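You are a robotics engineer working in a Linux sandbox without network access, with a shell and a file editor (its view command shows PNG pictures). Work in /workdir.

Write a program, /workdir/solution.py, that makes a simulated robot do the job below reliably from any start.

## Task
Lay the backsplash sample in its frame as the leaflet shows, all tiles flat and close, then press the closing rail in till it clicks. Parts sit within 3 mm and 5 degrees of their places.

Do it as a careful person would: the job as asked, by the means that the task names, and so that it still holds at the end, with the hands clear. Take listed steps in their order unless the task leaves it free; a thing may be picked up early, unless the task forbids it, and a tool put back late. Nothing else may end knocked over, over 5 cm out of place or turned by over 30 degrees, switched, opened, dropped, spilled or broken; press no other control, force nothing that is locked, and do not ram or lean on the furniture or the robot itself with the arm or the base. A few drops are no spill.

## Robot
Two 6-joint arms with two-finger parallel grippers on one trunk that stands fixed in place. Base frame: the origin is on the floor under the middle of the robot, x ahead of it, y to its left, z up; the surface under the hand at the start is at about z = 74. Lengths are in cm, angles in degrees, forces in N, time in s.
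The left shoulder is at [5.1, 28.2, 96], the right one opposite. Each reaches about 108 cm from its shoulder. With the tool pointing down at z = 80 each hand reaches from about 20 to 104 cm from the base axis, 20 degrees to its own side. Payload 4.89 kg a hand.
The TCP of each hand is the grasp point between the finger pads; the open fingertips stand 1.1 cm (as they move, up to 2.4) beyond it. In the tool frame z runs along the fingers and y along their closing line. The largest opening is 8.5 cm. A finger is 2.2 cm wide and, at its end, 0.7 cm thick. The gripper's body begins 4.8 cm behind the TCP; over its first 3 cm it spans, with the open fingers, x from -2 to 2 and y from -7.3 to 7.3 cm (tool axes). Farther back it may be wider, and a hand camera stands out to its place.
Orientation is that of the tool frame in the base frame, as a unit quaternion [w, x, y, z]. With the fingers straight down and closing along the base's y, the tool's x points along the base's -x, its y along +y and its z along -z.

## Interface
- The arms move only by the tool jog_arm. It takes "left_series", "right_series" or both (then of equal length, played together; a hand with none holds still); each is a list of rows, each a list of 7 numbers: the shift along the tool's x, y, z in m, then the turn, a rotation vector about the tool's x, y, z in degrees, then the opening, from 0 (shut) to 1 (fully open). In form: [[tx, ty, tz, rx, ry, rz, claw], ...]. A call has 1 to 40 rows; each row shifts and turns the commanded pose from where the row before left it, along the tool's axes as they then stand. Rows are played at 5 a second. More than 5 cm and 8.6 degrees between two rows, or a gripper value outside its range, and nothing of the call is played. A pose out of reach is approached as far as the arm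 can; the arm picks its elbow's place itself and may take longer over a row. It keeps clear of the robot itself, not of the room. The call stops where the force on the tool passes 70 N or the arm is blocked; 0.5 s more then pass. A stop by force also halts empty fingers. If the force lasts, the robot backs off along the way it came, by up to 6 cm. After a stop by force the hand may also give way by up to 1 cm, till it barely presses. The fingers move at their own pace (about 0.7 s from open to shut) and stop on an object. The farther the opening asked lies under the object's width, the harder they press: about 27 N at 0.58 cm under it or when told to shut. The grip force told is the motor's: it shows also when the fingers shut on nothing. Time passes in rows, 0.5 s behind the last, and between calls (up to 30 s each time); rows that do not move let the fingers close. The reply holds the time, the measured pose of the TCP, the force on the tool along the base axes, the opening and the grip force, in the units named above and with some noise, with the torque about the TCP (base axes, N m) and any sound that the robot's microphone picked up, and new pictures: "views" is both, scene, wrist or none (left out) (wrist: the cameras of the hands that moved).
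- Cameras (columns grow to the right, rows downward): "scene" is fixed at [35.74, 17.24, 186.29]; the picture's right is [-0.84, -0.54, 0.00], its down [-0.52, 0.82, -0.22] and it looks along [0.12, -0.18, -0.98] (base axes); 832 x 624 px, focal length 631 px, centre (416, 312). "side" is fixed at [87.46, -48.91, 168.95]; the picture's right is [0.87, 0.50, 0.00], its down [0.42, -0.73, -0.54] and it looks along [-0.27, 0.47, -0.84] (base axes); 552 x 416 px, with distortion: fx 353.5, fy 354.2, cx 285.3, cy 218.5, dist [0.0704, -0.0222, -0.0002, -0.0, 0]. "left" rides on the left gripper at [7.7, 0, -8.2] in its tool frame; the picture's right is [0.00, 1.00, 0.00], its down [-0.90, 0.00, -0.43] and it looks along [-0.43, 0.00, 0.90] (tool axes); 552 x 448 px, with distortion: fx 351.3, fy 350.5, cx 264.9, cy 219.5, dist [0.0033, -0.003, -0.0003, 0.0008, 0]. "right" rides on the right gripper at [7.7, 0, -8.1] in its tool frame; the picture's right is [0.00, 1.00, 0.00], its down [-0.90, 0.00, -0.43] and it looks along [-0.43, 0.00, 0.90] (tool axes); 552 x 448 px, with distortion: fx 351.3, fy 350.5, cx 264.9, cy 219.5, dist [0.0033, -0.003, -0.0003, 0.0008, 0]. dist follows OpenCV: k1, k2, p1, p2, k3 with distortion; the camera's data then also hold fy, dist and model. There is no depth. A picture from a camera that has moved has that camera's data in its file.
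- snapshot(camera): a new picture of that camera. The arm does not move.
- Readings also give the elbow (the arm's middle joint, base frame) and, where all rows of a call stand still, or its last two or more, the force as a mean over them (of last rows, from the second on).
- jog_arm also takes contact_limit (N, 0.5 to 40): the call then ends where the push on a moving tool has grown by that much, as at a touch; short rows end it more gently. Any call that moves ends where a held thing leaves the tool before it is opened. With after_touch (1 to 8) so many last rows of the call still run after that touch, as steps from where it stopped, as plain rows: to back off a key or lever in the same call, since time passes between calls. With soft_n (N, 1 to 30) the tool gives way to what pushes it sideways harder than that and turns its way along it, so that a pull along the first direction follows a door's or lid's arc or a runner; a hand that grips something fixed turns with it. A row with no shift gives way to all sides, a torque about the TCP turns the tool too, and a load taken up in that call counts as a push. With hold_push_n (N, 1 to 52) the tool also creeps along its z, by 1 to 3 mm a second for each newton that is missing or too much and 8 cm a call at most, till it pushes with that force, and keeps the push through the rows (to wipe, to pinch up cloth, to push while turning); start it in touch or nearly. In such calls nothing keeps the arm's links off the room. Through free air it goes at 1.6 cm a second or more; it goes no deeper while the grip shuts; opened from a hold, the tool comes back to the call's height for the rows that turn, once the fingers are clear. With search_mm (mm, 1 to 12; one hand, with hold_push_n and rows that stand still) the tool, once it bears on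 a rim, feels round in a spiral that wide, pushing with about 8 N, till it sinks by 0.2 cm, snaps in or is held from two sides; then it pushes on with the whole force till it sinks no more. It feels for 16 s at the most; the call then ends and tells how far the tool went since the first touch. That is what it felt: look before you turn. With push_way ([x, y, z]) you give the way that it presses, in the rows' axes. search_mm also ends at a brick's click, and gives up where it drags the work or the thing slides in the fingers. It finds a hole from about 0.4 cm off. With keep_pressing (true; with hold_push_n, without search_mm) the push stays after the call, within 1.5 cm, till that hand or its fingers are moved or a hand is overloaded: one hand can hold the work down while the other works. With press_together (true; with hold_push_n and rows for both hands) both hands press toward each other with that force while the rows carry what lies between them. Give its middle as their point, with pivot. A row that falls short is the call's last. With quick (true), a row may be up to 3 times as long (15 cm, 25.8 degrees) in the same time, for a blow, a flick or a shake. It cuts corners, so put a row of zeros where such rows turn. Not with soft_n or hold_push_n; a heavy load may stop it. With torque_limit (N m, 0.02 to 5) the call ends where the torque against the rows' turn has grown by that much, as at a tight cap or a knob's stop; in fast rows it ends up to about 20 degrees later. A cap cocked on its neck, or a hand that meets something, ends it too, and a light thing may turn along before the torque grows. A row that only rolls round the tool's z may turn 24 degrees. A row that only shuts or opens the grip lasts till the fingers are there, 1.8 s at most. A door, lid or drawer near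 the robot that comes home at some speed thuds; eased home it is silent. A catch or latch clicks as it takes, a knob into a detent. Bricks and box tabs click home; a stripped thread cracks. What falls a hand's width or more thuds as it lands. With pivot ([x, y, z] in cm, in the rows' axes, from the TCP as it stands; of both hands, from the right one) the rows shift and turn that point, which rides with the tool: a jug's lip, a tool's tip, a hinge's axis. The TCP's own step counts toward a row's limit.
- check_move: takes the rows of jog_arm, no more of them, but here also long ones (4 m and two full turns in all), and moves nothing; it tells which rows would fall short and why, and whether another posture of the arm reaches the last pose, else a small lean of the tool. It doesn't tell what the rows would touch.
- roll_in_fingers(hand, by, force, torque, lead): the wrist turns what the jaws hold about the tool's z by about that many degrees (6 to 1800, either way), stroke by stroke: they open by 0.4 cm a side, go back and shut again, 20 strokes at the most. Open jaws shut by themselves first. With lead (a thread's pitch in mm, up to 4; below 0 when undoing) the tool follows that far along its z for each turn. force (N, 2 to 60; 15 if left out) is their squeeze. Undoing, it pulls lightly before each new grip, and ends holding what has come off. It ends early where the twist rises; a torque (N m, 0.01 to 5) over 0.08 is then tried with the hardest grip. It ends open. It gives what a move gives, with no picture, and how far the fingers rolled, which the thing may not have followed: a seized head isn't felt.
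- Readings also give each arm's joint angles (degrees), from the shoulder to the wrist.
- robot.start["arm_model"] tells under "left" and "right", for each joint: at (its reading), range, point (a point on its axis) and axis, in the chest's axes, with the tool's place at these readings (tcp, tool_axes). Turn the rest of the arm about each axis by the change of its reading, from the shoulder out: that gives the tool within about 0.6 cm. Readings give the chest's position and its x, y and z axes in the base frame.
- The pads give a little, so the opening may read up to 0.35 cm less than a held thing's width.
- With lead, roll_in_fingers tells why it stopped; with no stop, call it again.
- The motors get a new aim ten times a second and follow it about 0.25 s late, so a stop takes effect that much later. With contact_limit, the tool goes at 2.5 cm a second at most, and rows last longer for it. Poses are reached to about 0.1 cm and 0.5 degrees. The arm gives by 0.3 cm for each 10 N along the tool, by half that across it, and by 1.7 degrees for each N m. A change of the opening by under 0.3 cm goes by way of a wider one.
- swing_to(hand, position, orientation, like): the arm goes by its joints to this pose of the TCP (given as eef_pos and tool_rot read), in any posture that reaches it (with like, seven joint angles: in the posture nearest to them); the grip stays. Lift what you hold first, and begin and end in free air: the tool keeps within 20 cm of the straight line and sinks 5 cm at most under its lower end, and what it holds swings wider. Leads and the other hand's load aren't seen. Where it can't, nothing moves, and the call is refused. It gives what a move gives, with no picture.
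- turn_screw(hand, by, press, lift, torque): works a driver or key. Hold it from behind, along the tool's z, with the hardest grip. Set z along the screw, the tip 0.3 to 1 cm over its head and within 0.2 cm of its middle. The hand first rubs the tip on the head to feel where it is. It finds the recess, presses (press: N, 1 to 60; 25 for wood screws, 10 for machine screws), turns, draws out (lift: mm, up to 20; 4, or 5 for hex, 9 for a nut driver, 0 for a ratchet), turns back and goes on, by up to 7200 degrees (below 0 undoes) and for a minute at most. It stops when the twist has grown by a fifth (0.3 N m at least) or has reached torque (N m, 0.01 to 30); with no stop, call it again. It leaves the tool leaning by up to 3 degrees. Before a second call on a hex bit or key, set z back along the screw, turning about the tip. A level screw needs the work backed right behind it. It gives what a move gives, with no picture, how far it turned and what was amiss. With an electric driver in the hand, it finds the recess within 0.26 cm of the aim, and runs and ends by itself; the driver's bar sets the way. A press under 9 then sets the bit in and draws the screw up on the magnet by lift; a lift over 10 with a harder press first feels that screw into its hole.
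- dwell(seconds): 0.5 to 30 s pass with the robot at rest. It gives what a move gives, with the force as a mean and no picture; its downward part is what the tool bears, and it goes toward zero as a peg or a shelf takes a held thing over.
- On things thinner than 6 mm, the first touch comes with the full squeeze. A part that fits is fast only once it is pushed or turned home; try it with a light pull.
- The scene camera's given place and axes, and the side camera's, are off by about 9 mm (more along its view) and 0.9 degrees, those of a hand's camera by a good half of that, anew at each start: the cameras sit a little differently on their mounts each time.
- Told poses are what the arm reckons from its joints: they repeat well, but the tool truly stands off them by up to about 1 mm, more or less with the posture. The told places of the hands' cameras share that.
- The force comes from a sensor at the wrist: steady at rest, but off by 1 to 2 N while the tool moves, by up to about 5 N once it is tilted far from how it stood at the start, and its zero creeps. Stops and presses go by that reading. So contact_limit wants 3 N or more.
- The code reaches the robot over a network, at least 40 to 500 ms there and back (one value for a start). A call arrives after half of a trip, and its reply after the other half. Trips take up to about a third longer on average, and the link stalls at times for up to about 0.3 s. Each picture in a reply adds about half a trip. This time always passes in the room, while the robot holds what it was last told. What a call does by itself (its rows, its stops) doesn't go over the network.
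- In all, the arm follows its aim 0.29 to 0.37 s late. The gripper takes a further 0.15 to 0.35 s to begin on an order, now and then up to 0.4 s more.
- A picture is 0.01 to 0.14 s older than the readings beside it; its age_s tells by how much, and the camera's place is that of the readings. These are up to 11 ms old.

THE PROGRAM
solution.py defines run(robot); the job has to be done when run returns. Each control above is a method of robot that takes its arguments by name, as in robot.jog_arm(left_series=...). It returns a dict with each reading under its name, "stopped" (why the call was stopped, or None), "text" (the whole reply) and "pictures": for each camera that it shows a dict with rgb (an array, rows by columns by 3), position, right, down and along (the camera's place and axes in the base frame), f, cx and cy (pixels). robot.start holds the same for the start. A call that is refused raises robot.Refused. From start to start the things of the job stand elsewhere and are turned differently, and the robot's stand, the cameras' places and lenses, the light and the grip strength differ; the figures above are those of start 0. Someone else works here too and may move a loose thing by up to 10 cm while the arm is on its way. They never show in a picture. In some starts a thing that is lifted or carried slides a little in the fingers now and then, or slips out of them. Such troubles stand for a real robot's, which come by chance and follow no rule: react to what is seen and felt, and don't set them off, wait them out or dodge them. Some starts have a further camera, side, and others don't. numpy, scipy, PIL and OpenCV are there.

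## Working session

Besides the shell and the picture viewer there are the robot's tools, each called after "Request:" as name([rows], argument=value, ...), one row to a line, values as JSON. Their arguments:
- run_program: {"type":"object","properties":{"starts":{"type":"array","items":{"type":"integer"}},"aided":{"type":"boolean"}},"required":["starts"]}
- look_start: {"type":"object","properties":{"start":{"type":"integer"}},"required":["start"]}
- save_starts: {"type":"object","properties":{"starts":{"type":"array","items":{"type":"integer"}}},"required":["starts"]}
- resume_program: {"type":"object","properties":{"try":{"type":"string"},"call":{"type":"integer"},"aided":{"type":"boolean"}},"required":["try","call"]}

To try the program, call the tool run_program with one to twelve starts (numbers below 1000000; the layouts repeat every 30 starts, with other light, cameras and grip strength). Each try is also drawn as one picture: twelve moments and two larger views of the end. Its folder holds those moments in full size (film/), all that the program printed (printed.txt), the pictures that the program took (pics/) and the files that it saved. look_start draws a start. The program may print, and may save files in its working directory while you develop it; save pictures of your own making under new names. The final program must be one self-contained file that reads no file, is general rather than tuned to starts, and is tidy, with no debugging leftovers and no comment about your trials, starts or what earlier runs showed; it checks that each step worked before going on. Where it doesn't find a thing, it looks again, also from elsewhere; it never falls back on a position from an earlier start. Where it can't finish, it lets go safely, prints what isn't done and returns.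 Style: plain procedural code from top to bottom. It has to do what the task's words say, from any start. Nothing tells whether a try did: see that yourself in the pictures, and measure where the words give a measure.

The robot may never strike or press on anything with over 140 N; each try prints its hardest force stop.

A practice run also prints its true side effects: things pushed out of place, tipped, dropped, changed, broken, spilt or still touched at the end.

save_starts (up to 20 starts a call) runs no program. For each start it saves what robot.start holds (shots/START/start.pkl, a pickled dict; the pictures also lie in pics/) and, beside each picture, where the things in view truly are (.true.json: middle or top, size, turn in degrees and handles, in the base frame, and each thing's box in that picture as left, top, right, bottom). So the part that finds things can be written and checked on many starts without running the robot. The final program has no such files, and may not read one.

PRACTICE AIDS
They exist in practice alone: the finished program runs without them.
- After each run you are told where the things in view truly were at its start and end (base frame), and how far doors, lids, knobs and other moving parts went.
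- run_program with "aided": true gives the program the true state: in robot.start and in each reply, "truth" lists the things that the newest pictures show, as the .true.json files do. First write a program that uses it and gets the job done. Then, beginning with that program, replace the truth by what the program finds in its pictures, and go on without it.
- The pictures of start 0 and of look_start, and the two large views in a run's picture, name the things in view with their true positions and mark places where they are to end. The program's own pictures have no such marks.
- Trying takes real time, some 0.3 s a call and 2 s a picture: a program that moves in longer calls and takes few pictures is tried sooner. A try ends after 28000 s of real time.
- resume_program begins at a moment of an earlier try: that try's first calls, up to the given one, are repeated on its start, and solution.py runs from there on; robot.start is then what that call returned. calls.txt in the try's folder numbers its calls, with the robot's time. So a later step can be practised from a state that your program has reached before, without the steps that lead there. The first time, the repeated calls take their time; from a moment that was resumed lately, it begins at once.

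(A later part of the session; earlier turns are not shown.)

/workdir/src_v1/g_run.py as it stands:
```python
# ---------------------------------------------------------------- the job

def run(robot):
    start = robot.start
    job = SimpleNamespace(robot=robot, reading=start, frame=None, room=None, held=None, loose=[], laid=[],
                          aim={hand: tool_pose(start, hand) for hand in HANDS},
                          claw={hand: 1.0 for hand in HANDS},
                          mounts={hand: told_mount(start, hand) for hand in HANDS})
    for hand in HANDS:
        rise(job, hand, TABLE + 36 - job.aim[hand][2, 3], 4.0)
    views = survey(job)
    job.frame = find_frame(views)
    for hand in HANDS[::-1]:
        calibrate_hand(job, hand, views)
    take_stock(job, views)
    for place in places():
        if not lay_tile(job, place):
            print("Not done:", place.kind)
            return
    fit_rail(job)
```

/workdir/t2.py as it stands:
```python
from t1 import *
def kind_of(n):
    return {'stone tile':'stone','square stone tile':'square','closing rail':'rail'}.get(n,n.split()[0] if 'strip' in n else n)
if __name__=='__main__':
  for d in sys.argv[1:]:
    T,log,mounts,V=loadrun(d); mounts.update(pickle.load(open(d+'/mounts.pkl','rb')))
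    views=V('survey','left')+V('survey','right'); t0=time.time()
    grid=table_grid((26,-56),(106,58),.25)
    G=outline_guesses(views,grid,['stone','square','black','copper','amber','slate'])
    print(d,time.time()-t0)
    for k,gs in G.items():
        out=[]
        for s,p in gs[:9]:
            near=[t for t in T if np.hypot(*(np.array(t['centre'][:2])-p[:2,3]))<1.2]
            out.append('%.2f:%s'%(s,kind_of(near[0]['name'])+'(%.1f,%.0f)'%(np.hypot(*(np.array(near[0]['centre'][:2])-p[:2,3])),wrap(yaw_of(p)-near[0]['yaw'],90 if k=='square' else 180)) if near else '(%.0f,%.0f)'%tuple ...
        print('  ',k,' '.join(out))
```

```bash
cd /workdir && cat src/a_geometry.py && cat src/g_run.py
```

```text
"""Lay the backsplash sample in its frame and press the closing rail in.

Lengths are in cm, angles in degrees, forces in N. A pose is a 4x4 matrix. The frame's own axes are u (to the
right as the leaflet draws it) and v (toward the label). A part's own origin is the middle of its underside.
"""
from collections import Counter
from contextlib import suppress
from types import SimpleNamespace

import cv2
import numpy as np
from scipy import ndimage
from scipy.optimize import linprog
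from scipy.spatial.transform import Rotation

HANDS = ("left", "right")
TABLE = 74.0

# The frame: board, header, two side walls and label, each a box given by its low and its high corner.
FLOOR, WALL_TOP, FIELD = 1.38, 2.7, 10.03
FRAME = np.array([[(-12, -12.9, 0), (12, 12.9, FLOOR)],
                  [(-12, FIELD, FLOOR), (12, 12.9, WALL_TOP)],
                  [(-12, -FIELD, FLOOR), (-FIELD, FIELD, WALL_TOP)],
                  [(FIELD, -FIELD, FLOOR), (12, FIELD, WALL_TOP)],
                  [(-7.56, 10.68, FLOOR), (7.56, 12.36, WALL_TOP)]])

SIZE = {"stone": (9.98, 4.98, 1.2), "square": (4.98, 4.98, 1.2), "black": (12.98, 1.63, 1.2),
        "copper": (12.98, 1.63, 1.2), "amber": (6.98, 1.63, 1.2), "slate": (6.98, 1.63, 1.2),
        "pearl": (6.98, 1.63, 1.2), "rail": (24, 2.8, 1.6)}

# Weights on log red, green and blue that make a part stand out brighter than the blue table and its shadows.
LIGHT, WARM, DARK, BROWN = (1.2, 0, -0.2), (0.8, 0, -0.7), (0, 0, -1.0), (1.8, -1.5, 0)
TINT = {"stone": LIGHT, "square": LIGHT, "slate": LIGHT, "pearl": LIGHT,
        "amber": WARM, "copper": WARM, "rail": WARM, "black": DARK}

# Each kind's log red over the table's, log red - green and log blue - red; and the edge score of a clear find.
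COLOUR = {"stone": (0.66, 0.05, -0.2), "square": (0.7, 0.05, -0.2), "black": (-0.7, 0, 0.05),
          "copper": (0.2, 0.46, -0.72), "amber": (0.6, 0.24, -0.96), "slate": (0.4, -0.08, 0.15),
          "pearl": (0.86, -0.07, 0.12), "rail": (0.26, 0.16, -0.28)}
CLEAREST = {"stone": 0.9, "square": 0.9, "black": 0.7, "copper": 0.75, "amber": 0.85, "slate": 0.7, "pearl": 0.85,
            "rail": 0.5}
RAIL_FOOT = 1.6
HOLDER = np.array([(-5.5, -2.5, -RAIL_FOOT), (5.5, 2.5, 0)])

# The leaflet's rows from the label on, each from left to right.
PATTERN = (("stone", "stone"), ("black", "amber"), ("slate", "black"), ("copper", "pearl"),
           ("square", "stone", "square"), ("stone", "stone"))
JOINT = 0.015


# ---------------------------------------------------------------- poses

def make_pose(position=(0, 0, 0), turn=(0, 0, 0)):
    pose = np.eye(4)
    pose[:3, :3] = Rotation.from_rotvec(turn, degrees=True).as_matrix()
    pose[:3, 3] = position
    return pose


def flat_pose(x, y, z, yaw):
    return make_pose((x, y, z), (0, 0, yaw))


def moved(pose, step):
    """The pose after a shift (step[:3]) and a turn (step[3:]) along its own axes."""
    return pose @ make_pose(step[:3], step[3:])


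def shifted(pose, shift):
    """The pose after a shift along the base axes."""
    return make_pose(shift) @ pose


def step_between(a, b):
    local = np.linalg.inv(a) @ b
    return np.r_[local[:3, 3], Rotation.from_matrix(local[:3, :3]).as_rotvec(degrees=True)]


def apply(pose, points):
    return np.asarray(points, float) @ pose[:3, :3].T + pose[:3, 3]


def yaw_of(pose):
    return np.degrees(np.arctan2(-pose[0, 1], pose[1, 1]))


def wrap(angle, period=360):
    return (angle + period / 2) % period - period / 2


def tool_down(position, yaw, lean=0):
    """Fingers down. At yaw 0 the camera is on the robot's side; lean swings the fingertips away from it."""
    return flat_pose(*position, yaw) @ make_pose(turn=(0, 180 - lean, 0))


def tip_depth(opening):
    """How far the fingertips stand beyond the TCP."""
    return np.interp(opening, (0, 2.5, 3.85, 5.1, 5.9, 7.25, 8.5), (2.38, 2.37, 2.24, 2.04, 1.87, 1.52, 1.08))


def make_part(kind, pose, **more):
    return SimpleNamespace(kind=kind, size=SIZE[kind], pose=pose, **more)


def body_of(part):
    length, width, height = part.size
    return np.array([[(-length / 2, -width / 2, 0), (length / 2, width / 2, height)]])


def corners(box):
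    return np.array([(x, y, z) for x in box[:, 0] for y in box[:, 1] for z in box[:, 2]])


def distance_to(points, pose, box):
    """Level distance from points to a box's footprint; below zero inside it."""
    local = apply(np.linalg.inv(pose), points)[..., :2]
    out = np.maximum(box[0, :2] - local, local - box[1, :2])
    return np.linalg.norm(np.maximum(out, 0), axis=-1) + np.minimum(out.max(-1), 0)


def list_places():
    """Each part in laying order, with its pose in the frame and whether it closes a row."""
    places, v = [], FIELD
    for row in PATTERN:
        u, width = -FIELD, SIZE[row[0]][1]
        v -= JOINT + width
        for index, kind in enumerate(row):
            length, last = SIZE[kind][0], index == len(row) - 1
            middle = FIELD - length / 2 if last else u + length / 2
            places.append(make_part(kind, flat_pose(middle, v + width / 2, FLOOR, 0), last=last))
            u += length
    return places + [make_part("rail", flat_pose(0, -11.5, FLOOR, 0), last=False)]


PLACES = list_places()


def obstacles(job):
    """The frame and all known parts, as (boxes, pose)."""
    return ([(FRAME, job.frame)] + [(body_of(part), job.frame @ part.pose) for part in job.laid]
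            + [(body_of(part), part.pose) for part in job.loose])


# ---------------------------------------------------------------- the job

def get_bearings(job):
    """Find the frame, the things that stand round it and the parts."""
    for hand in HANDS:
        rise(job, hand, TABLE + 36 - job.aim[hand][2, 3], 4.0)
    views = survey(job, LOW_SPOTS + HIGH_SPOTS)
    if not locate_frame(job, views) and not locate_frame(job, views + survey(job, OTHER_SPOTS)):
        raise Stuck("the frame was not found")
    map_room(job, views)
    take_stock(job, views)
    if missing_kinds(job):
        look_again(job)


def fill_place(job, place):
    """Fetch a part and fit it in its place, starting over where it is lost or does not go in."""
    fit = fit_rail if place.kind == "rail" else lay_tile
    for attempt in range(12):
        checkpoint(job)
        try:
            if fetch(job, place) and fit(job, place, attempt):
                job.laid.append(place)
                return
        except Lost as lost:
            print("Looking for the", place.kind, "part.")
            if not recover(job, place.kind, lost.args[0]) and not recover(job, place.kind, lost.args[0]):
                raise Stuck(f"no {place.kind} part was found") from None
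    raise Stuck(f"the {place.kind} part would not go in")


def withdraw(job):
    """Set down what is still held and take both hands clear."""
    if job.held:
        with suppress(Lost):
            put_down(job, PLACES[len(job.laid)])
    for hand in HANDS:
        rise(job, hand, max(TABLE + 12 - job.aim[hand][2, 3], 0))
        park(job, hand)


def run(robot):
    start = robot.start
    job = SimpleNamespace(robot=robot, reading=start, hand=None, held=None, frame=None, room=None, holder=None,
                          loose=[], laid=[], missed=[], sounds=[],
                          aim={hand: tool_pose(start, hand) for hand in HANDS},
                          claw={hand: 1.0 for hand in HANDS},
                          mounts={hand: told_mount(start, hand) for hand in HANDS})
    try:
        get_bearings(job)
        for place in PLACES:
            fill_place(job, place)
        print("All tiles are laid and the rail has clicked in.")
    except (Stuck, robot.Refused) as reason:
        print(f"Stopped: {reason}. Not done:", ", ".join(place.kind for place in PLACES[len(job.laid):]))
    withdraw(job)
```

```bash
cd /workdir && cat src/c_arms.py src/e_picking.py
```

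```text
# ---------------------------------------------------------------- moving the arms

ARM_BASE, ARM_OFFSET, WRIST_LINK, HAND_LENGTH = (6, 42, 96), 13.4, 10.0, 24.2
ARM_NEAREST, ARM_FARTHEST, ROLL_LIMIT = 15, 80.6, 170
FULL_OPENING = 8.5
MAP_LOW, MAP_HIGH = (24, -70), (110, 70)

# Balls round the fingers, the gripper and its camera (tool axes), then the radii of these and of the wrist's three.
HAND_BALLS = np.array([(0, 2, 0), (0, -2, 0), (0, 4.5, -6), (0, -4.5, -6), (8, 0, -9.5), (0, 0, -11), (0, 0, -17)])
RADII = np.array([1.5, 1.5, 2.8, 2.8, 3.0, 4.5, 4.5, 5.0, 5.0, 7.7])


class Lost(Exception):
    """The part in work has left the fingers or is not where it should be. The argument is its last pose, or None."""


class Stuck(Exception):
    """The job cannot go on. The argument says why."""


def side_of(hand):
    return 1 if hand == "left" else -1


def posture(hand, pose):
    """For a tool pose: the arm's stretch and azimuth, the roll of its wrist, and the balls round hand and wrist."""
    side = side_of(hand)
    wrist = pose[:3, 3] - HAND_LENGTH * pose[:3, 2]
    reach = wrist - np.multiply(ARM_BASE, (1, side, 1))
    azimuth = np.arctan2(reach[1], reach[0]) + side * np.arcsin(min(ARM_OFFSET / np.hypot(*reach[:2]), 1))
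    outward = side * np.array([-np.sin(azimuth), np.cos(azimuth), 0])
    link = side * np.cross(pose[:3, 2], outward)
    link /= np.linalg.norm(link)
    joint = wrist - WRIST_LINK * link
    return SimpleNamespace(stretch=np.linalg.norm(reach + ARM_OFFSET * outward - WRIST_LINK * link),
                           azimuth=np.degrees(azimuth),
                           roll=np.degrees(np.arctan2(-link @ pose[:3, 1], -link @ pose[:3, 0])),
                           balls=np.vstack([apply(pose, HAND_BALLS), wrist, joint, joint + 12.7 * outward]))


def reachable(hand, *poses):
    arms = [posture(hand, pose) for pose in poses]
    return all(ARM_NEAREST < arm.stretch < ARM_FARTHEST and abs(arm.roll) < ROLL_LIMIT for arm in arms)


def crowding(job, hand, poses):
    """A cost for how near hand and wrist come, at the worst of these poses, to things that stand round the work."""
    if job.room is None:
        return 0.0
    balls = np.array([posture(hand, pose).balls for pose in poses]) - (*MAP_LOW, TABLE)
    room = ndimage.map_coordinates(job.room, np.moveaxis(balls, -1, 0), order=1, mode="nearest") - RADII
    return float(12 * (np.clip(2 - room, 0, 12) ** 2).sum(1).max())


def line(hand, start, goal, pace):
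    """Poses on the straight way to goal, a row apart, turning the way round that the wrist allows."""
    first, last = posture(hand, start), posture(hand, goal)
    turn = wrap(yaw_of(goal) - yaw_of(start))
    turn += 360 * round((last.azimuth + last.roll - first.azimuth - first.roll - turn) / 360)
    tilt = step_between(flat_pose(0, 0, 0, turn) @ start, goal)[3:]
    way = goal[:3, 3] - start[:3, 3]
    count = int(max(np.linalg.norm(way) / pace, (abs(turn) + np.linalg.norm(tilt)) / 8)) + 1
    poses = []
    for share in np.arange(1, count + 1) / count:
        poses.append(flat_pose(0, 0, 0, share * turn) @ start @ make_pose(turn=share * tilt))
        poses[-1][:3, 3] = start[:3, 3] + share * way
    return poses


def where(job, hand):
    return tool_pose(job.reading, hand)


def play(job, hand, poses, opening=None, **options):
    """Lead a hand through poses, one row each. Returns why it was stopped, or None."""
    holding = job.held and job.held.hand == hand
    if opening is not None and not holding:
        job.claw[hand] = float(np.clip(opening / FULL_OPENING, 0, 1))
    for first in range(0, len(poses), 40):
        part = [job.aim[hand]] + poses[first:first + 40]
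        rows = [(step_between(a, b) / (100, 100, 100, 1, 1, 1)).tolist() + [job.claw[hand]]
                for a, b in zip(part, part[1:])]
        job.reading = job.robot.jog_arm(**{hand + "_series": rows}, views="none", **options)
        stopped, here, way = job.reading["stopped"], where(job, hand), (part[-1] - part[0])[:3, 3]
        job.sounds += [text for text in job.reading["text"].splitlines() if text.startswith("heard")]
        job.aim[hand] = part[-1]
        if stopped and "row's line" in stopped:
            job.aim[hand] = shifted(part[-1], way * ((here - part[-1])[:3, 3] @ way) / max(way @ way, 1e-9))
        elif stopped or "hold_push_n" in options:
            job.aim[hand] = here
        elif np.linalg.norm((here - part[-1])[:3, 3]) > 0.6:
            job.aim[hand], stopped = here, "fell short"
        if holding and job.reading[hand + "_width"] < job.held.size[1] - 0.4:
            last_pose, job.held = here @ job.held.pose, None
            raise Lost(last_pose)
        if stopped:
            return stopped
    return None


def move(job, hand, goal, pace=2.0, opening=None):
    return play(job, hand, line(hand, job.aim[hand], goal, pace), opening)


def feel(job, hand, goal, limit=4.0, pace=0.15):
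    """Go to goal but stop at a touch."""
    return play(job, hand, line(hand, job.aim[hand], goal, pace), contact_limit=limit)


def set_fingers(job, hand, opening):
    play(job, hand, [job.aim[hand]] * 4, opening)


def rise(job, hand, height, pace=1.5):
    return move(job, hand, shifted(job.aim[hand], (0, 0, height)), pace)


def back_off(job, hand, distance, pace=1.5):
    """Draw the hand back along its fingers."""
    return move(job, hand, moved(job.aim[hand], (0, 0, -distance, 0, 0, 0)), pace)


def look(job, hand):
    """Let the hand settle and take its picture. The aim, which drifts on long ways, is tied to the reading again."""
    job.reading = job.robot.jog_arm(**{hand + "_series": [[0] * 6 + [job.claw[hand]]]}, views="wrist")
    job.aim[hand] = moved(job.aim[hand], step_between(job.aim[hand], where(job, hand)) * np.repeat((0.8, 0.25), 3))
    return make_view(job.reading, hand, job.mounts)


def travel(job, hand, goal, opening=None, pace=4.0):
    """Go to goal through free air: straight if that is clear, else by the least crowded detour."""
    start = job.aim[hand]
    best = line(hand, start, goal, pace)
    if crowding(job, hand, best) > crowding(job, hand, [start, goal]) + 5:
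        detours = [[shifted(end, (0, 0, max(start[2, 3], goal[2, 3], TABLE + height) - end[2, 3]))
                    for end in (start, goal)] for height in (0, 16, 24, 34)]
        detours += [[shifted(end, (x - end[0, 3], y - end[1, 3], 0))] for end in (start, goal)
                    for x in (40, 52, 64, 76, 88) for y in np.linspace(start[1, 3], goal[1, 3], 3)]
        ways = [best] + [sum((line(hand, a, b, pace) for a, b in zip([start] + vias, vias + [goal])), [])
                         for vias in detours if reachable(hand, *vias)]
        best = min(ways, key=lambda way: crowding(job, hand, way) + len(way))
    note("travel", hand, goal[:3, 3], len(best), crowding(job, hand, best), quiet=crowding(job, hand, best) < 20)
    stopped = play(job, hand, best, opening)
    if stopped:
        print("The", hand, "hand was stopped on its way:", stopped)
    return stopped


def take_turn(job, hand):
    """Get the other hand out of the way."""
    job.hand = hand
    park(job, HANDS[hand == "left"])


def park(job, hand):
    goal = tool_down((38, 38 * side_of(hand), TABLE + 40), 0)
    if np.linalg.norm(goal - job.aim[hand]) > 1:
        travel(job, hand, goal, FULL_OPENING)


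def look_at(job, hand, point, distance, yaw=None, slant=0.25):
    """A picture of point from about that far, with the hand at about that yaw as far as reach and room allow.
    slant is the tangent of the angle between the line of sight and the fingers."""
    yaw = yaw_of(job.aim[hand]) if yaw is None else yaw
    options = []
    for turn in range(-180, 180, 30):
        for lean in (0, 15, -15, 30):
            tool = tool_down((0, 0, 0), yaw + turn, lean)
            tool = shifted(tool, point - apply(tool, (7.7 - slant * distance, 0, distance - 8.2)))
            if reachable(hand, tool):
                options.append((crowding(job, hand, [tool]) + abs(lean) + abs(turn) / 3, tool))
    if options:
        travel(job, hand, min(options, key=lambda option: option[0])[1], FULL_OPENING)
    return look(job, hand)


# ---------------------------------------------------------------- picking up and putting down

LOOK_BACK = (0, 0, -7.0, 0, 0, 0)
CARRY = WALL_TOP + 2.3
BEHIND = 1.8
TOPPLE = 45


def level_room(things, points):
    """The least level distance from points to things that stand higher than they do."""
    return min(np.where(apply(np.linalg.inv(pose), points)[:, 2] < box[1, 2] - 0.3,
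                        distance_to(points, pose, box), 9).min() for boxes, pose in things for box in boxes)


def finger_room(things, tool, opening):
    tip = tip_depth(opening)
    return level_room(things, apply(tool, [(x, side * (opening / 2 + out), tip - up) for x in (-1.1, 0, 1.1)
                                           for side in (-1, 1) for out, up in ((0, 0), (0.7, 0), (1.3, 0.8))]))


def on_its_side(part):
    return part.size[1] < part.size[2]


def grip_on(part, along=0, lean=0):
    """The tool's pose in a part's axes when it grips the part across its width."""
    _, width, top = part.size
    tip = top - (0.55 if on_its_side(part) else 0.8 if part.kind == "rail" else 1.0)
    height = tip + tip_depth(width) * np.cos(np.radians(lean)) + 1.1 * abs(np.sin(np.radians(lean)))
    return tool_down((along - (height - top + 0.5) * np.tan(np.radians(lean)), 0, height), 0, lean)


def ways_to_lay(job, hand, grip, place):
    """The turns (0 or 180) in which a hand can bring a part to its place with this grip, each with a cost."""
    target = job.frame @ place.pose
    if posture(hand, tool_down(target[:3, 3] + (0, 0, 6), 0)).stretch > ARM_FARTHEST:
        return []
    tools = {turn: [target @ flat_pose(0, -back, height, turn) @ grip for back in (0, BEHIND) for height in (0, 4)]
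             for turn in (0, 180)}
    return [(crowding(job, hand, poses), turn) for turn, poses in tools.items() if reachable(hand, *poses)]


def choose_grip(job, part, place):
    """The best hand, way round, grip and opening for a part that is to go to a place, or None."""
    length, width, _ = part.size
    things, options = obstacles(job), []
    for lean in (0, 12, -12, 24, -24, -36):
        for along in (0, 0.2 * length, -0.2 * length):
            grip = grip_on(part, along, lean)
            laying = {hand: min(ways_to_lay(job, hand, grip, place) + [(200, 0)])[0] for hand in HANDS}
            for turn in range(0, 360, 90 if length == width else 180):
                pose = part.pose @ flat_pose(0, 0, 0, turn)
                tools = [pose @ grip, moved(pose @ grip, LOOK_BACK), shifted(pose @ grip, (0, 0, CARRY))]
                gap = next((gap for gap in (2.0, 1.2, 0.6) if finger_room(things, tools[0], width + gap) > gap / 6), 0)
                for hand in HANDS:
                    if gap and reachable(hand, *tools):
                        arm = posture(hand, tools[0])
                        cost = (crowding(job, hand, tools) + laying[hand] + 4 * abs(lean) + 15 * abs(along)
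                                - 20 * gap + abs(arm.roll) / 20 + arm.stretch / 2)
                        options.append((cost, hand, pose, grip, width + gap))
    if options: note("grip", part.kind, part.pose[:3, 3], *[(o[0], o[1], step_between(grip_on(part), o[3])[[0, 4]], o[4], crowding(job, o[1], [o[2] @ o[3]])) for o in [min(options, key=lambda option: option[0])]][0])
    return min(options, key=lambda option: option[0])[1:] if options else None


def drag_clear(job, part):
    """Press on a part that leaves the fingers no room, and slide it to where it does. Returns its new pose."""
    length, width, top = part.size
    things, options = obstacles(job), []
    underside = [(x * (length / 2 - 0.25), y * (width / 2 - 0.25), 0)
                 for x in np.linspace(-1, 1, 15) for y in np.linspace(-1, 1, 5)]
    for angle in range(0, 360, 45):
        way = flat_pose(0, 0, 0, yaw_of(part.pose) + angle)[:3, 0]
        for distance in (1, 2, 3, 4):
            goal = shifted(part.pose, distance * way)
            if level_room(things, apply(goal, underside)) < 0:
                break
            room = finger_room(things, goal @ grip_on(part), width + 1.2)
            options.append((min(room, 0.8) - distance / 20, goal))
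    tools = [(hand, tool_down(apply(part.pose, (0, 0, top)) + (0, 0, tip_depth(0)), yaw_of(part.pose) + turn))
             for hand in HANDS for turn in (0, 180)]
    tools = [(hand, tool) for hand, tool in tools if reachable(hand, tool, moved(tool, LOOK_BACK))]
    if not options or not tools:
        raise Stuck(f"the fingers cannot get at the {part.kind} part")
    goal = max(options, key=lambda option: option[0])[1]
    hand, tool = min(tools, key=lambda item: crowding(job, item[0], [item[1]]) + posture(*item).stretch)
    take_turn(job, hand)
    travel(job, hand, moved(tool, LOOK_BACK), 0)
    look(job, hand)
    move(job, hand, shifted(tool, (0, 0, 2.0)))
    if feel(job, hand, shifted(tool, (0, 0, -0.5)), 4.0, 0.2):
        start = job.aim[hand]
        play(job, hand, [start] * 3 + line(hand, start, shifted(start, (goal - part.pose)[:3, 3]), 0.25), hold_push_n=6)
    note("dragged", part.kind, (goal - part.pose)[:3, 3], job.reading[hand + "_wrist_force"], job.reading["stopped"])
    rise(job, hand, 4.0)
    return goal


def refit_part(job, views, part):
    """Refine a part's pose in close pictures. False if it is not where it was."""
    others, stereo = obstacles(job), len(views) > 1
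    shape = make_shape(body_of(part), TINT[part.kind] if part.flat else None, rims=not stereo)
    steps = step_grid((0, 1.0, 0.1), (1, 1.0, 0.1), (2, 0.75 * stereo, 0.25), (5, 8, 1)) * (1 if part.flat else 0.4)
    pose = search_pose(views, shape, part.pose, steps, others)
    pose, support = fit_pose(views, shape, pose, (0.5, 0.5, 0.3 * stereo, 0, 0, 3), others=others)
    if stereo:
        pose, support = fit_pose(views, make_shape(shape.boxes), pose, (0.2, 0.2, 0.1, 0, 0, 1), (3, 2, 2), others)
    note("refit", part.kind, step_between(part.pose, pose)[[0, 1, 2, 5]], best_both_ways(support), true_step(part.kind, pose), support=support, view=views[-1], fits=[(shape, pose)])
    doubted = misses_at(job, part.pose) > 0 or not part.flat
    if share_found(support) < 0.4 or (best_both_ways(support) < 0.6 and not doubted):
        return False
    part.pose = pose
    return True


def pick_up(job, part, hand, grip, opening):
    """Grip a loose part and lift it. False if it was not there or the grip failed."""
    take_turn(job, hand)
    views = []
    if part.kind == "rail":
        views.append(look_at(job, hand, part.pose[:3, 3], 26, wrap(yaw_of(part.pose) + 90, 180)))
    if travel(job, hand, moved(part.pose @ grip, LOOK_BACK), opening):
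        return False
    if not refit_part(job, views + [look(job, hand)], part):
        return False
    goal = part.pose @ grip
    move(job, hand, moved(goal, (0, 0, -2.0, 0, 0, 0)))
    feel(job, hand, goal, 5.0, 0.3)
    if step_between(goal, where(job, hand))[2] > -0.5:
        set_fingers(job, hand, 0)
        width, (length, *across) = job.reading[hand + "_width"], part.size
        across.sort(key=lambda size: abs(size - width))
        note("gripped", part.kind, width, job.reading[hand + "_grip_force"], step_between(goal, where(job, hand)))
        if abs(across[0] - width) < 0.25:
            grip = moved(grip, step_between(goal, where(job, hand)) * (1, 0, 1, 0, 1, 0))
            job.held = SimpleNamespace(kind=part.kind, size=(length, *across), pose=np.linalg.inv(grip), hand=hand,
                                       origin=part.pose, flat=part.flat and across[0] > across[1])
            if part.kind == "rail" and job.holder is None:
                job.holder = part.pose
            rise(job, hand, max(TABLE + CARRY - part.pose[2, 3], 2.5), 1.0)
            return True
        set_fingers(job, hand, opening)
    back_off(job, hand, 7.0)
    return False


def held_pose(job):
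    return where(job, job.held.hand) @ job.held.pose


def let_go(job):
    held, job.held = job.held, None
    set_fingers(job, held.hand, held.size[1] + 0.55)
    back_off(job, held.hand, 2.0, 0.7)


def free_spot(job, place, grip):
    """A pose on the bare table for the held part, near where it came from, with room for the hand in this grip and
    within reach of a hand that can lay it."""
    held = job.held
    grid = table_grid(MAP_LOW, MAP_HIGH, 1.0)
    cells = np.dstack([grid, np.full(grid.shape[:2], TABLE)])
    room = np.min([job.room[..., 1] - 4] + [distance_to(cells, pose, boxes[0]) for boxes, pose in obstacles(job)], 0)
    if job.holder is not None:
        room = np.minimum(room, distance_to(cells, job.holder, HOLDER))
    outline = np.vstack([[(x, y, 0) for x in np.linspace(-0.5, 0.5, 7) * held.size[0]
                          for y in np.linspace(-0.5, 0.5, 5) * (held.size[1] + 4)],
                         apply(grip, [(x, 0, -z) for x in (-2, 2) for z in range(0, 16, 3)])])
    upright, options = grip_on(held), []
    layers = [hand for hand in HANDS if ways_to_lay(job, hand, upright, place)]
    for x, y in table_grid((38, -36), (82, 37), 2.0).reshape(-1, 2):
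        for yaw in range(0, 360, 45):
            pose = flat_pose(x, y, TABLE, yaw)
            gap = ndimage.map_coordinates(room, (apply(pose, outline)[:, :2] - MAP_LOW).T, order=1).min()
            if gap > 0.5 and reachable(held.hand, pose @ grip, shifted(pose @ grip, (0, 0, CARRY))):
                again = [crowding(job, hand, [pose @ upright]) for hand in layers if reachable(hand, pose @ upright)]
                options.append((crowding(job, held.hand, [pose @ grip]) + min(again + [300]) - 10 * min(gap, 5)
                                + np.linalg.norm((pose - held.origin)[:2, 3])
                                + abs(wrap(yaw - yaw_of(held.origin))) / 15, pose))
    return min(options, key=lambda option: option[0])[1] if options else held.origin


def put_down(job, place):
    """Set the held part down where it can be gripped afresh; the rail goes back where it stood. A strip that is on
    its side, and held high enough, is set on its edge so that it rolls onto its broad face."""
    held, hand, grip = job.held, job.held.hand, np.linalg.inv(job.held.pose)
    length, width, height = held.size
    topple = on_its_side(held) and apply(grip, (0, 0, tip_depth(width)))[2] > 0.9
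    if topple:
        grip = make_pose((0, -height / 2, 0), (-TOPPLE, 0, 0)) @ shifted(grip, (0, -width / 2, 0))
    rise(job, hand, max(TABLE + CARRY + 0.7 - held_pose(job)[2, 3], 0), 1.0)
    spot = job.holder if held.kind == "rail" else free_spot(job, place, grip)
    above = shifted(spot, (0, 0, TABLE + CARRY + 0.7 - spot[2, 3]))
    travel(job, hand, above @ grip, pace=3.0)
    look(job, hand)
    feel(job, hand, shifted(spot, (0, 0, -0.6)) @ grip, 4.0, 0.25)
    early = (where(job, hand) - spot @ grip)[2, 3]
    note("put down", held.kind, spot[:3, 3], early, held.size, topple)
    let_go(job)
    rise(job, hand, 4.0)
    if early > 1.0 or topple:
        raise Lost(spot)
    job.loose.append(SimpleNamespace(kind=held.kind, size=held.size, pose=spot, flat=not on_its_side(held)))


def fetch(job, place):
    """Get a part for this place into a hand, in a grip in which it can be laid. False if that takes another go."""
    target = job.frame @ place.pose
    parts = [part for part in job.loose if part.kind == place.kind]
    if not parts:
        raise Lost(None)
    part = min(parts, key=lambda part: np.linalg.norm((part.pose - target)[:2, 3]) + 99 * part.flat)
    job.loose = [other for other in job.loose if other is not part]
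    choice = choose_grip(job, part, place)
    if choice is None:
        raise Lost(drag_clear(job, part))
    hand, part.pose, grip, opening = choice
    if not pick_up(job, part, hand, grip, opening):
        job.missed.append(part.pose)
        raise Lost(part.pose)
    if job.held.flat and ways_to_lay(job, hand, np.linalg.inv(job.held.pose), place):
        return True
    put_down(job, place)
    return False
```

```bash
cd /workdir && cat src/f_laying.py dev_tail.py && cat t36.py
```

```text
# ---------------------------------------------------------------- laying tiles

def bring_over(job, place, tool_at, attempt):
    """Carry the held part to tool_at(turn) and refit the frame from there. Returns the turn, or None. At a later
    attempt the frame has just been seen whole, so a poor picture from this close is no reason to stop."""
    held, outward = job.held, job.frame[:3, 0] * (1 if place.last else -1)
    ways = ways_to_lay(job, held.hand, np.linalg.inv(held.pose), place)
    _, turn = min(ways, key=lambda way: way[0] - 10 * tool_at(way[1])[:3, 0] @ outward)
    if travel(job, held.hand, tool_at(turn), pace=3.0):
        return None
    view = look(job, held.hand)
    note("held", held.kind, true_step(held.kind, held_pose(job)))
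    seen = follow_frame(job, [view], obstacles(job)[1:] + [(body_of(held), held_pose(job))])
    return turn if seen or attempt > 0 else None


def start_over(job, place):
    """Put down a part that would not go in, and see that the frame is still where it was."""
    put_down(job, place)
    if not follow_frame(job, [look_at(job, job.hand, job.frame[:3, 3], 34)], obstacles(job)[1:]):
        look_again(job)


def set_in(job, place, attempt):
    """Put the held tile on the frame's floor, a finger's room behind its place and against the side it abuts.
    The tile that closes a wide row dips one end first and is levelled once that end touches its neighbour
    (or, at every other attempt, the wall). Returns where the tile lies in the frame, or None if it is still held."""
    held, hand = job.held, job.held.hand
    length, width, _ = held.size
    tight = place.last and width > BEHIND
    side = 1 if place.last and (attempt % 2 or not tight) else -1
    dip, height = (np.degrees(0.75 / length), 0.8) if tight else (0, 0.45)

    def tool_at(turn, gap=0.5, height=CARRY - FLOOR, dip=0):
        end = shifted(place.pose, (side * (length / 2 - gap), -BEHIND, height)) @ make_pose(turn=(0, side * dip, 0))
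        return job.frame @ end @ flat_pose(-side * length / 2, 0, 0, turn) @ np.linalg.inv(held.pose)

    turn = bring_over(job, place, tool_at, attempt)
    if turn is None:
        return None
    move(job, hand, tool_at(turn, 0.5, 2.2, dip), 0.7)
    if feel(job, hand, tool_at(turn, 0.5, height, dip), 4.0, 0.2):
        note("early", step_between(tool_at(turn, 0, 0) @ held.pose, held_pose(job)), true_step(held.kind, held_pose(job)))
        return None
    for _ in range(2):
        touched = feel(job, hand, tool_at(turn, -0.9, height, dip), 3.5, 0.06)
        gap = side * (tool_at(turn, 0, height, dip) - job.aim[hand])[:3, 3] @ job.frame[:3, 0]
        note("nudged", gap, bool(touched), job.reading[hand + "_wrist_force"])
        if gap < 0.15:
            break
    if not touched or (tight and feel(job, hand, tool_at(turn, gap, height - 0.1), 5.0, 0.06)):
        note("not level", step_between(tool_at(turn, 0, 0) @ held.pose, held_pose(job)), job.reading[hand + "_wrist_force"])
        move(job, hand, shifted(job.aim[hand], -0.1 * side * job.frame[:3, 0]))
        return None
    feel(job, hand, tool_at(turn, gap + 0.02, -0.3), 4.0, 0.12)
    lying = np.linalg.inv(job.frame) @ held_pose(job)
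    note("landed", lying[:3, 3] - place.pose[:3, 3], bool(job.reading["stopped"]), job.reading[hand + "_wrist_force"])
    let_go(job)
    return flat_pose(place.pose[0, 3], lying[1, 3], FLOOR, 0)


def push_home(job, place, lying):
    """Push a tile from behind, with the edges of both fingers, up to the row before it."""
    hand, (length, width, _) = job.hand, place.size
    opening = min(length - 3.8, 7.0)

    def tool_at(v, height, turn):
        return job.frame @ tool_down((lying[0, 3], v - width / 2 - 1.1, FLOOR + height + tip_depth(opening)), turn)

    start, end = lying[1, 3] - 0.5, place.pose[1, 3]
    ways = {turn: [tool_at(start, 2.4, turn), tool_at(end, 0, turn)] for turn in (90, -90)}
    turn = min(ways, key=lambda turn: crowding(job, hand, ways[turn]) - turn / 90
               + 999 * (not reachable(hand, *ways[turn])))
    move(job, hand, tool_at(start, 2.4, turn), 3.0, opening)
    if not feel(job, hand, tool_at(start, 0.3, turn), 5.0, 0.3):
        for _ in range(3):
            short = (tool_at(end, 0.3, turn) - where(job, hand))[:3, 3] @ job.frame[:3, 1]
            if short < 0.04 or feel(job, hand, shifted(job.aim[hand], short * job.frame[:3, 1]), 9.0, 0.2):
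                break
        note("pushed", step_between(tool_at(end, 0.3, turn), where(job, hand)), bool(job.reading["stopped"]), job.reading[hand + "_wrist_force"])
        move(job, hand, shifted(job.aim[hand], -0.4 * job.frame[:3, 1]))
    rise(job, hand, 3.0)


def measure_tile(job, place, swing):
    """Where a tile lies in the frame, seen from straight over its free edge; None if it is not near its place."""
    edge = apply(job.frame @ place.pose, (-0.3 * place.pose[0, 3], -place.size[1] / 2, 0))
    view = look_at(job, job.hand, edge, 27, yaw_of(job.aim[job.hand]) + swing, 0.03)
    shape = make_shape(body_of(place))
    follow_frame(job, [view], obstacles(job)[1:] + [(shape.boxes, job.frame @ place.pose)])
    steps = step_grid((1, 0.6, 0.05), (5, 4, 1)) - (0, 0.35, 0, 0, 0, 0)
    pose = search_pose([view], shape, job.frame @ place.pose, steps, [(FRAME, job.frame)])
    pose, support = fit_pose([view], shape, pose, (0.1, 0.2, 0, 0, 0, 1.5), (3, 2, 2), [(FRAME, job.frame)])
    note("check", place.kind, step_between(job.frame @ place.pose, pose)[[0, 1, 5]], true_step(place.kind, job.frame @ place.pose), support=support, view=view, fits=[(shape, pose)], place=place, laid=list(job.laid), frame=job.frame)
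    return np.linalg.inv(job.frame) @ pose if share_found(support) > 0.45 else None


def lay_tile(job, place, attempt):
    """Set the held tile in, push it home and see that it is there. False if it had to be put down again."""
    lying = set_in(job, place, attempt)
    if lying is None:
        start_over(job, place)
        return False
    for tolerance in (0.17, 0.22, 0.28):
        push_home(job, place, lying)
        seen = measure_tile(job, place, 0)
        seen = measure_tile(job, place, 90) if seen is None else seen
        off = step_between(place.pose, lying if seen is None else seen)
        if abs(off[1]) < tolerance and abs(off[5]) < 10 * tolerance and abs(off[0]) < 0.28:
            return True
        lying = shifted(place.pose, (0, min(off[1] - np.radians(abs(off[5])) * place.size[0] / 2, 0), 0))
    raise Lost(job.frame @ place.pose)


# ---------------------------------------------------------------- the closing rail

def press_rail(job, place):
    """Press on the rail with shut fingers, in its middle and then over its pegs, till it has clicked."""
    hand = job.hand

    def tool_at(u, height, yaw):
        return job.frame @ place.pose @ tool_down((u, 0, place.size[2] + height + tip_depth(0)), yaw)

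    for u, force in ((0, 15), (-8, 30), (8, 30), (0, 45)):
        ways = {yaw: [tool_at(u, 0, yaw), tool_at(u, 3, yaw)] for yaw in (0, 90, 180, 270)}
        yaw = min(ways, key=lambda yaw: crowding(job, hand, ways[yaw]) + 999 * (not reachable(hand, *ways[yaw]))
                  + abs(wrap(yaw_of(ways[yaw][0]) - yaw_of(job.aim[hand]))) / 10)
        move(job, hand, tool_at(u, 3, yaw), 3.0)
        set_fingers(job, hand, 0)
        feel(job, hand, tool_at(u, -0.3, yaw), 5.0, 0.2)
        height = -step_between(tool_at(u, 0, yaw), where(job, hand))[2]
        if -0.2 < height < 0.7:
            play(job, hand, [job.aim[hand]] * 6, hold_push_n=force)
            height = -step_between(tool_at(u, 0, yaw), where(job, hand))[2]
        move(job, hand, tool_at(u, 3, yaw))
        note("pressed", u, height, job.sounds)
        if abs(height) > 0.3:
            raise Lost(job.frame @ place.pose)
        if any("snap" in sound or "click" in sound for sound in job.sounds):
            return
    raise Stuck("the rail is down in its place, but no click was heard")


def fit_rail(job, place, attempt):
    """Feel the held rail's pegs into their holes and press it home. False if it had to be put down again."""
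    held, hand = job.held, job.held.hand

    def tool_at(turn, height=CARRY - FLOOR + 0.7):
        return job.frame @ place.pose @ flat_pose(0, -0.05, height, turn) @ np.linalg.inv(held.pose)

    def in_holes():
        note("rail at", step_between(job.frame @ place.pose, held_pose(job)), job.reading["stopped"])
        return held_pose(job)[2, 3] < TABLE + FLOOR + 0.72

    turn = bring_over(job, place, tool_at, attempt)
    if turn is not None:
        job.sounds.clear()
        move(job, hand, tool_at(turn, 2.4), 0.7)
        feel(job, hand, tool_at(turn, 0.5), 5.0, 0.1)
        for _ in range(3):
            if not in_holes():
                play(job, hand, [job.aim[hand]] * 2, hold_push_n=12, search_mm=4)
        if in_holes():
            let_go(job)
            press_rail(job, place)
            return True
    start_over(job, place)
    return False




# ================================================================ development wrapper
import pickle, traceback, time, copy, os
np.set_printoptions(precision=2, suppress=True, linewidth=220)
DEV = SimpleNamespace(calls=[], notes=[], truth=[], job=None, t=0, points={}, base=0)
def kind_of(n):
    return {'stone tile': 'stone', 'square stone tile': 'square', 'closing rail': 'rail'}.get(n, n.split()[0] if 'strip' in n else n)
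def note(*a, support=None, view=None, quiet=False, **k):
    if quiet: return
    s = '' if support is None else ' sup %.2f ' % share_found(support) + ' '.join('%d:%d/%d' % (e, g, n) for e, (g, n) in support.items())
    line_ = '#%d t%.0f ' % (DEV.base + len(DEV.calls) - 1, DEV.t) + ' '.join(str(np.round(x, 2)) if isinstance(x, (float, np.ndarray)) else str(x) for x in a) + s
    DEV.notes.append(dict(text=line_, call=None if view is None else view['call'], mounts=dict(DEV.job.mounts) if DEV.job else None, **k))
    open('notes.txt', 'a').write(line_ + '\n')
def checkpoint(job):
    DEV.points[DEV.base + len(DEV.calls) - 1] = copy.deepcopy({k: v for k, v in vars(job).items() if k not in ('robot', 'reading', 'room')})
    note('checkpoint', len(job.laid))
class Spy:
    def __init__(s, robot): s.r = robot; s.start = robot.start; s.Refused = robot.Refused; s.keep('start', {}, robot.start)
    def keep(s, name, kw, r):
        DEV.t = r['t']
        DEV.calls.append(dict({k: v for k, v in r.items() if k != 'pictures'}, name=name, kw=kw, pictures={c: {k: v for k, v in p.items() if k != 'rgb'} for c, p in r['pictures'].items()}))
        for t in r.get('truth', []):
            if len(DEV.calls) < 50 and not any(o['name'] == t['name'] and np.hypot(*(np.array(o['centre']) - t['centre'])[:2]) < 1 for o in DEV.truth): DEV.truth.append(t)
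        extra = [l for l in r['text'].split('\n') if any(w in l for w in ('leant', 'heard', 'sound', 'click', 'thud', 'left the tool'))]
        if extra and name != 'start': note('SAID', *[l[:150] for l in extra])
        return r
    def __getattr__(s, name): return lambda **kw: s.keep(name, kw, getattr(s.r, name)(**kw))
_look = look
def look(job, hand):
    DEV.job = job; v = _look(job, hand); v['call'] = len(DEV.calls) - 1; return v
def true_step(kind, pose):
    T = [t for t in DEV.calls[-1].get('truth', []) if kind_of(t['name']) == kind]
    if not T: return ''
    c = apply(pose, (0, 0, SIZE[kind][2] / 2 - 0.5 * (kind == 'rail'))); t = min(T, key=lambda t: np.linalg.norm(c - t['centre']))
    return 'true%s y%.1f tilt%s' % (np.round((t['centre'] - c) @ pose[:3, :3], 2), wrap(t['yaw'] - yaw_of(pose), 90), t['tilt'])
def restored(robot, run_dir, call):
    points, room = pickle.load(open('/workdir/runs/%s/points.pkl' % run_dir, 'rb'))
    DEV.base = call
    DEV.job = SimpleNamespace(robot=robot, reading=robot.start, room=room, **dict(dict(sounds=[]), **points[call]))
    for p in DEV.job.loose: p.size = SIZE[p.kind]
    return DEV.job
def carry_on(job, count=14):
    for place in PLACES[len(job.laid):][:count]: fill_place(job, place)
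    print('laid', len(job.laid))
_run = run
def run(robot):
    try: globals().get('experiment', _run)(Spy(robot))
    except Exception: print(traceback.format_exc()[-700:])
    finally:
        pickle.dump((DEV.calls, DEV.notes, DEV.truth), open('log.pkl', 'wb'))
        pickle.dump((DEV.points, DEV.job.room.astype('f') if DEV.job and DEV.job.room is not None else None), open('points.pkl', 'wb'))
"""take_stock + find_faint on logged surveys; with argv[2]: also drop each kind in turn / look for an absent part"""
from ov import *
from t2 import kind_of
import main,time
main.note=lambda *a,**k:a[0]=='faint' and print('   ',*a)
for d in sorted(glob.glob('runs/'+sys.argv[1]+'*')):
    calls,notes,T,view=load(d); pts,room=pickle.load(open(d+'/points.pkl','rb'))
    n=[n for n in notes if 'rated' in n][-1]; V=[view(i,n['mounts']) for i in n['views']]
    job=SimpleNamespace(room=room,frame=n['frame'],laid=[],loose=[],missed=[]); t0=time.time()
    take_stock(job,V); print(d,missing_kinds(job))
    for k in missing_kinds(job): find_faint(job,V,k)
    print('   ',len(job.loose),'worst',max(min(np.linalg.norm((p.pose[:3,3]-t['centre'])[:2]) for t in T if kind_of(t['name'])==p.kind) for p in job.loose).round(2),'%.0fs'%(time.time()-t0))
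    if len(sys.argv)>2:
        L=list(job.loose)
        for k in sys.argv[2].split(','): job.loose=list(L); find_faint(job,V,k)
```

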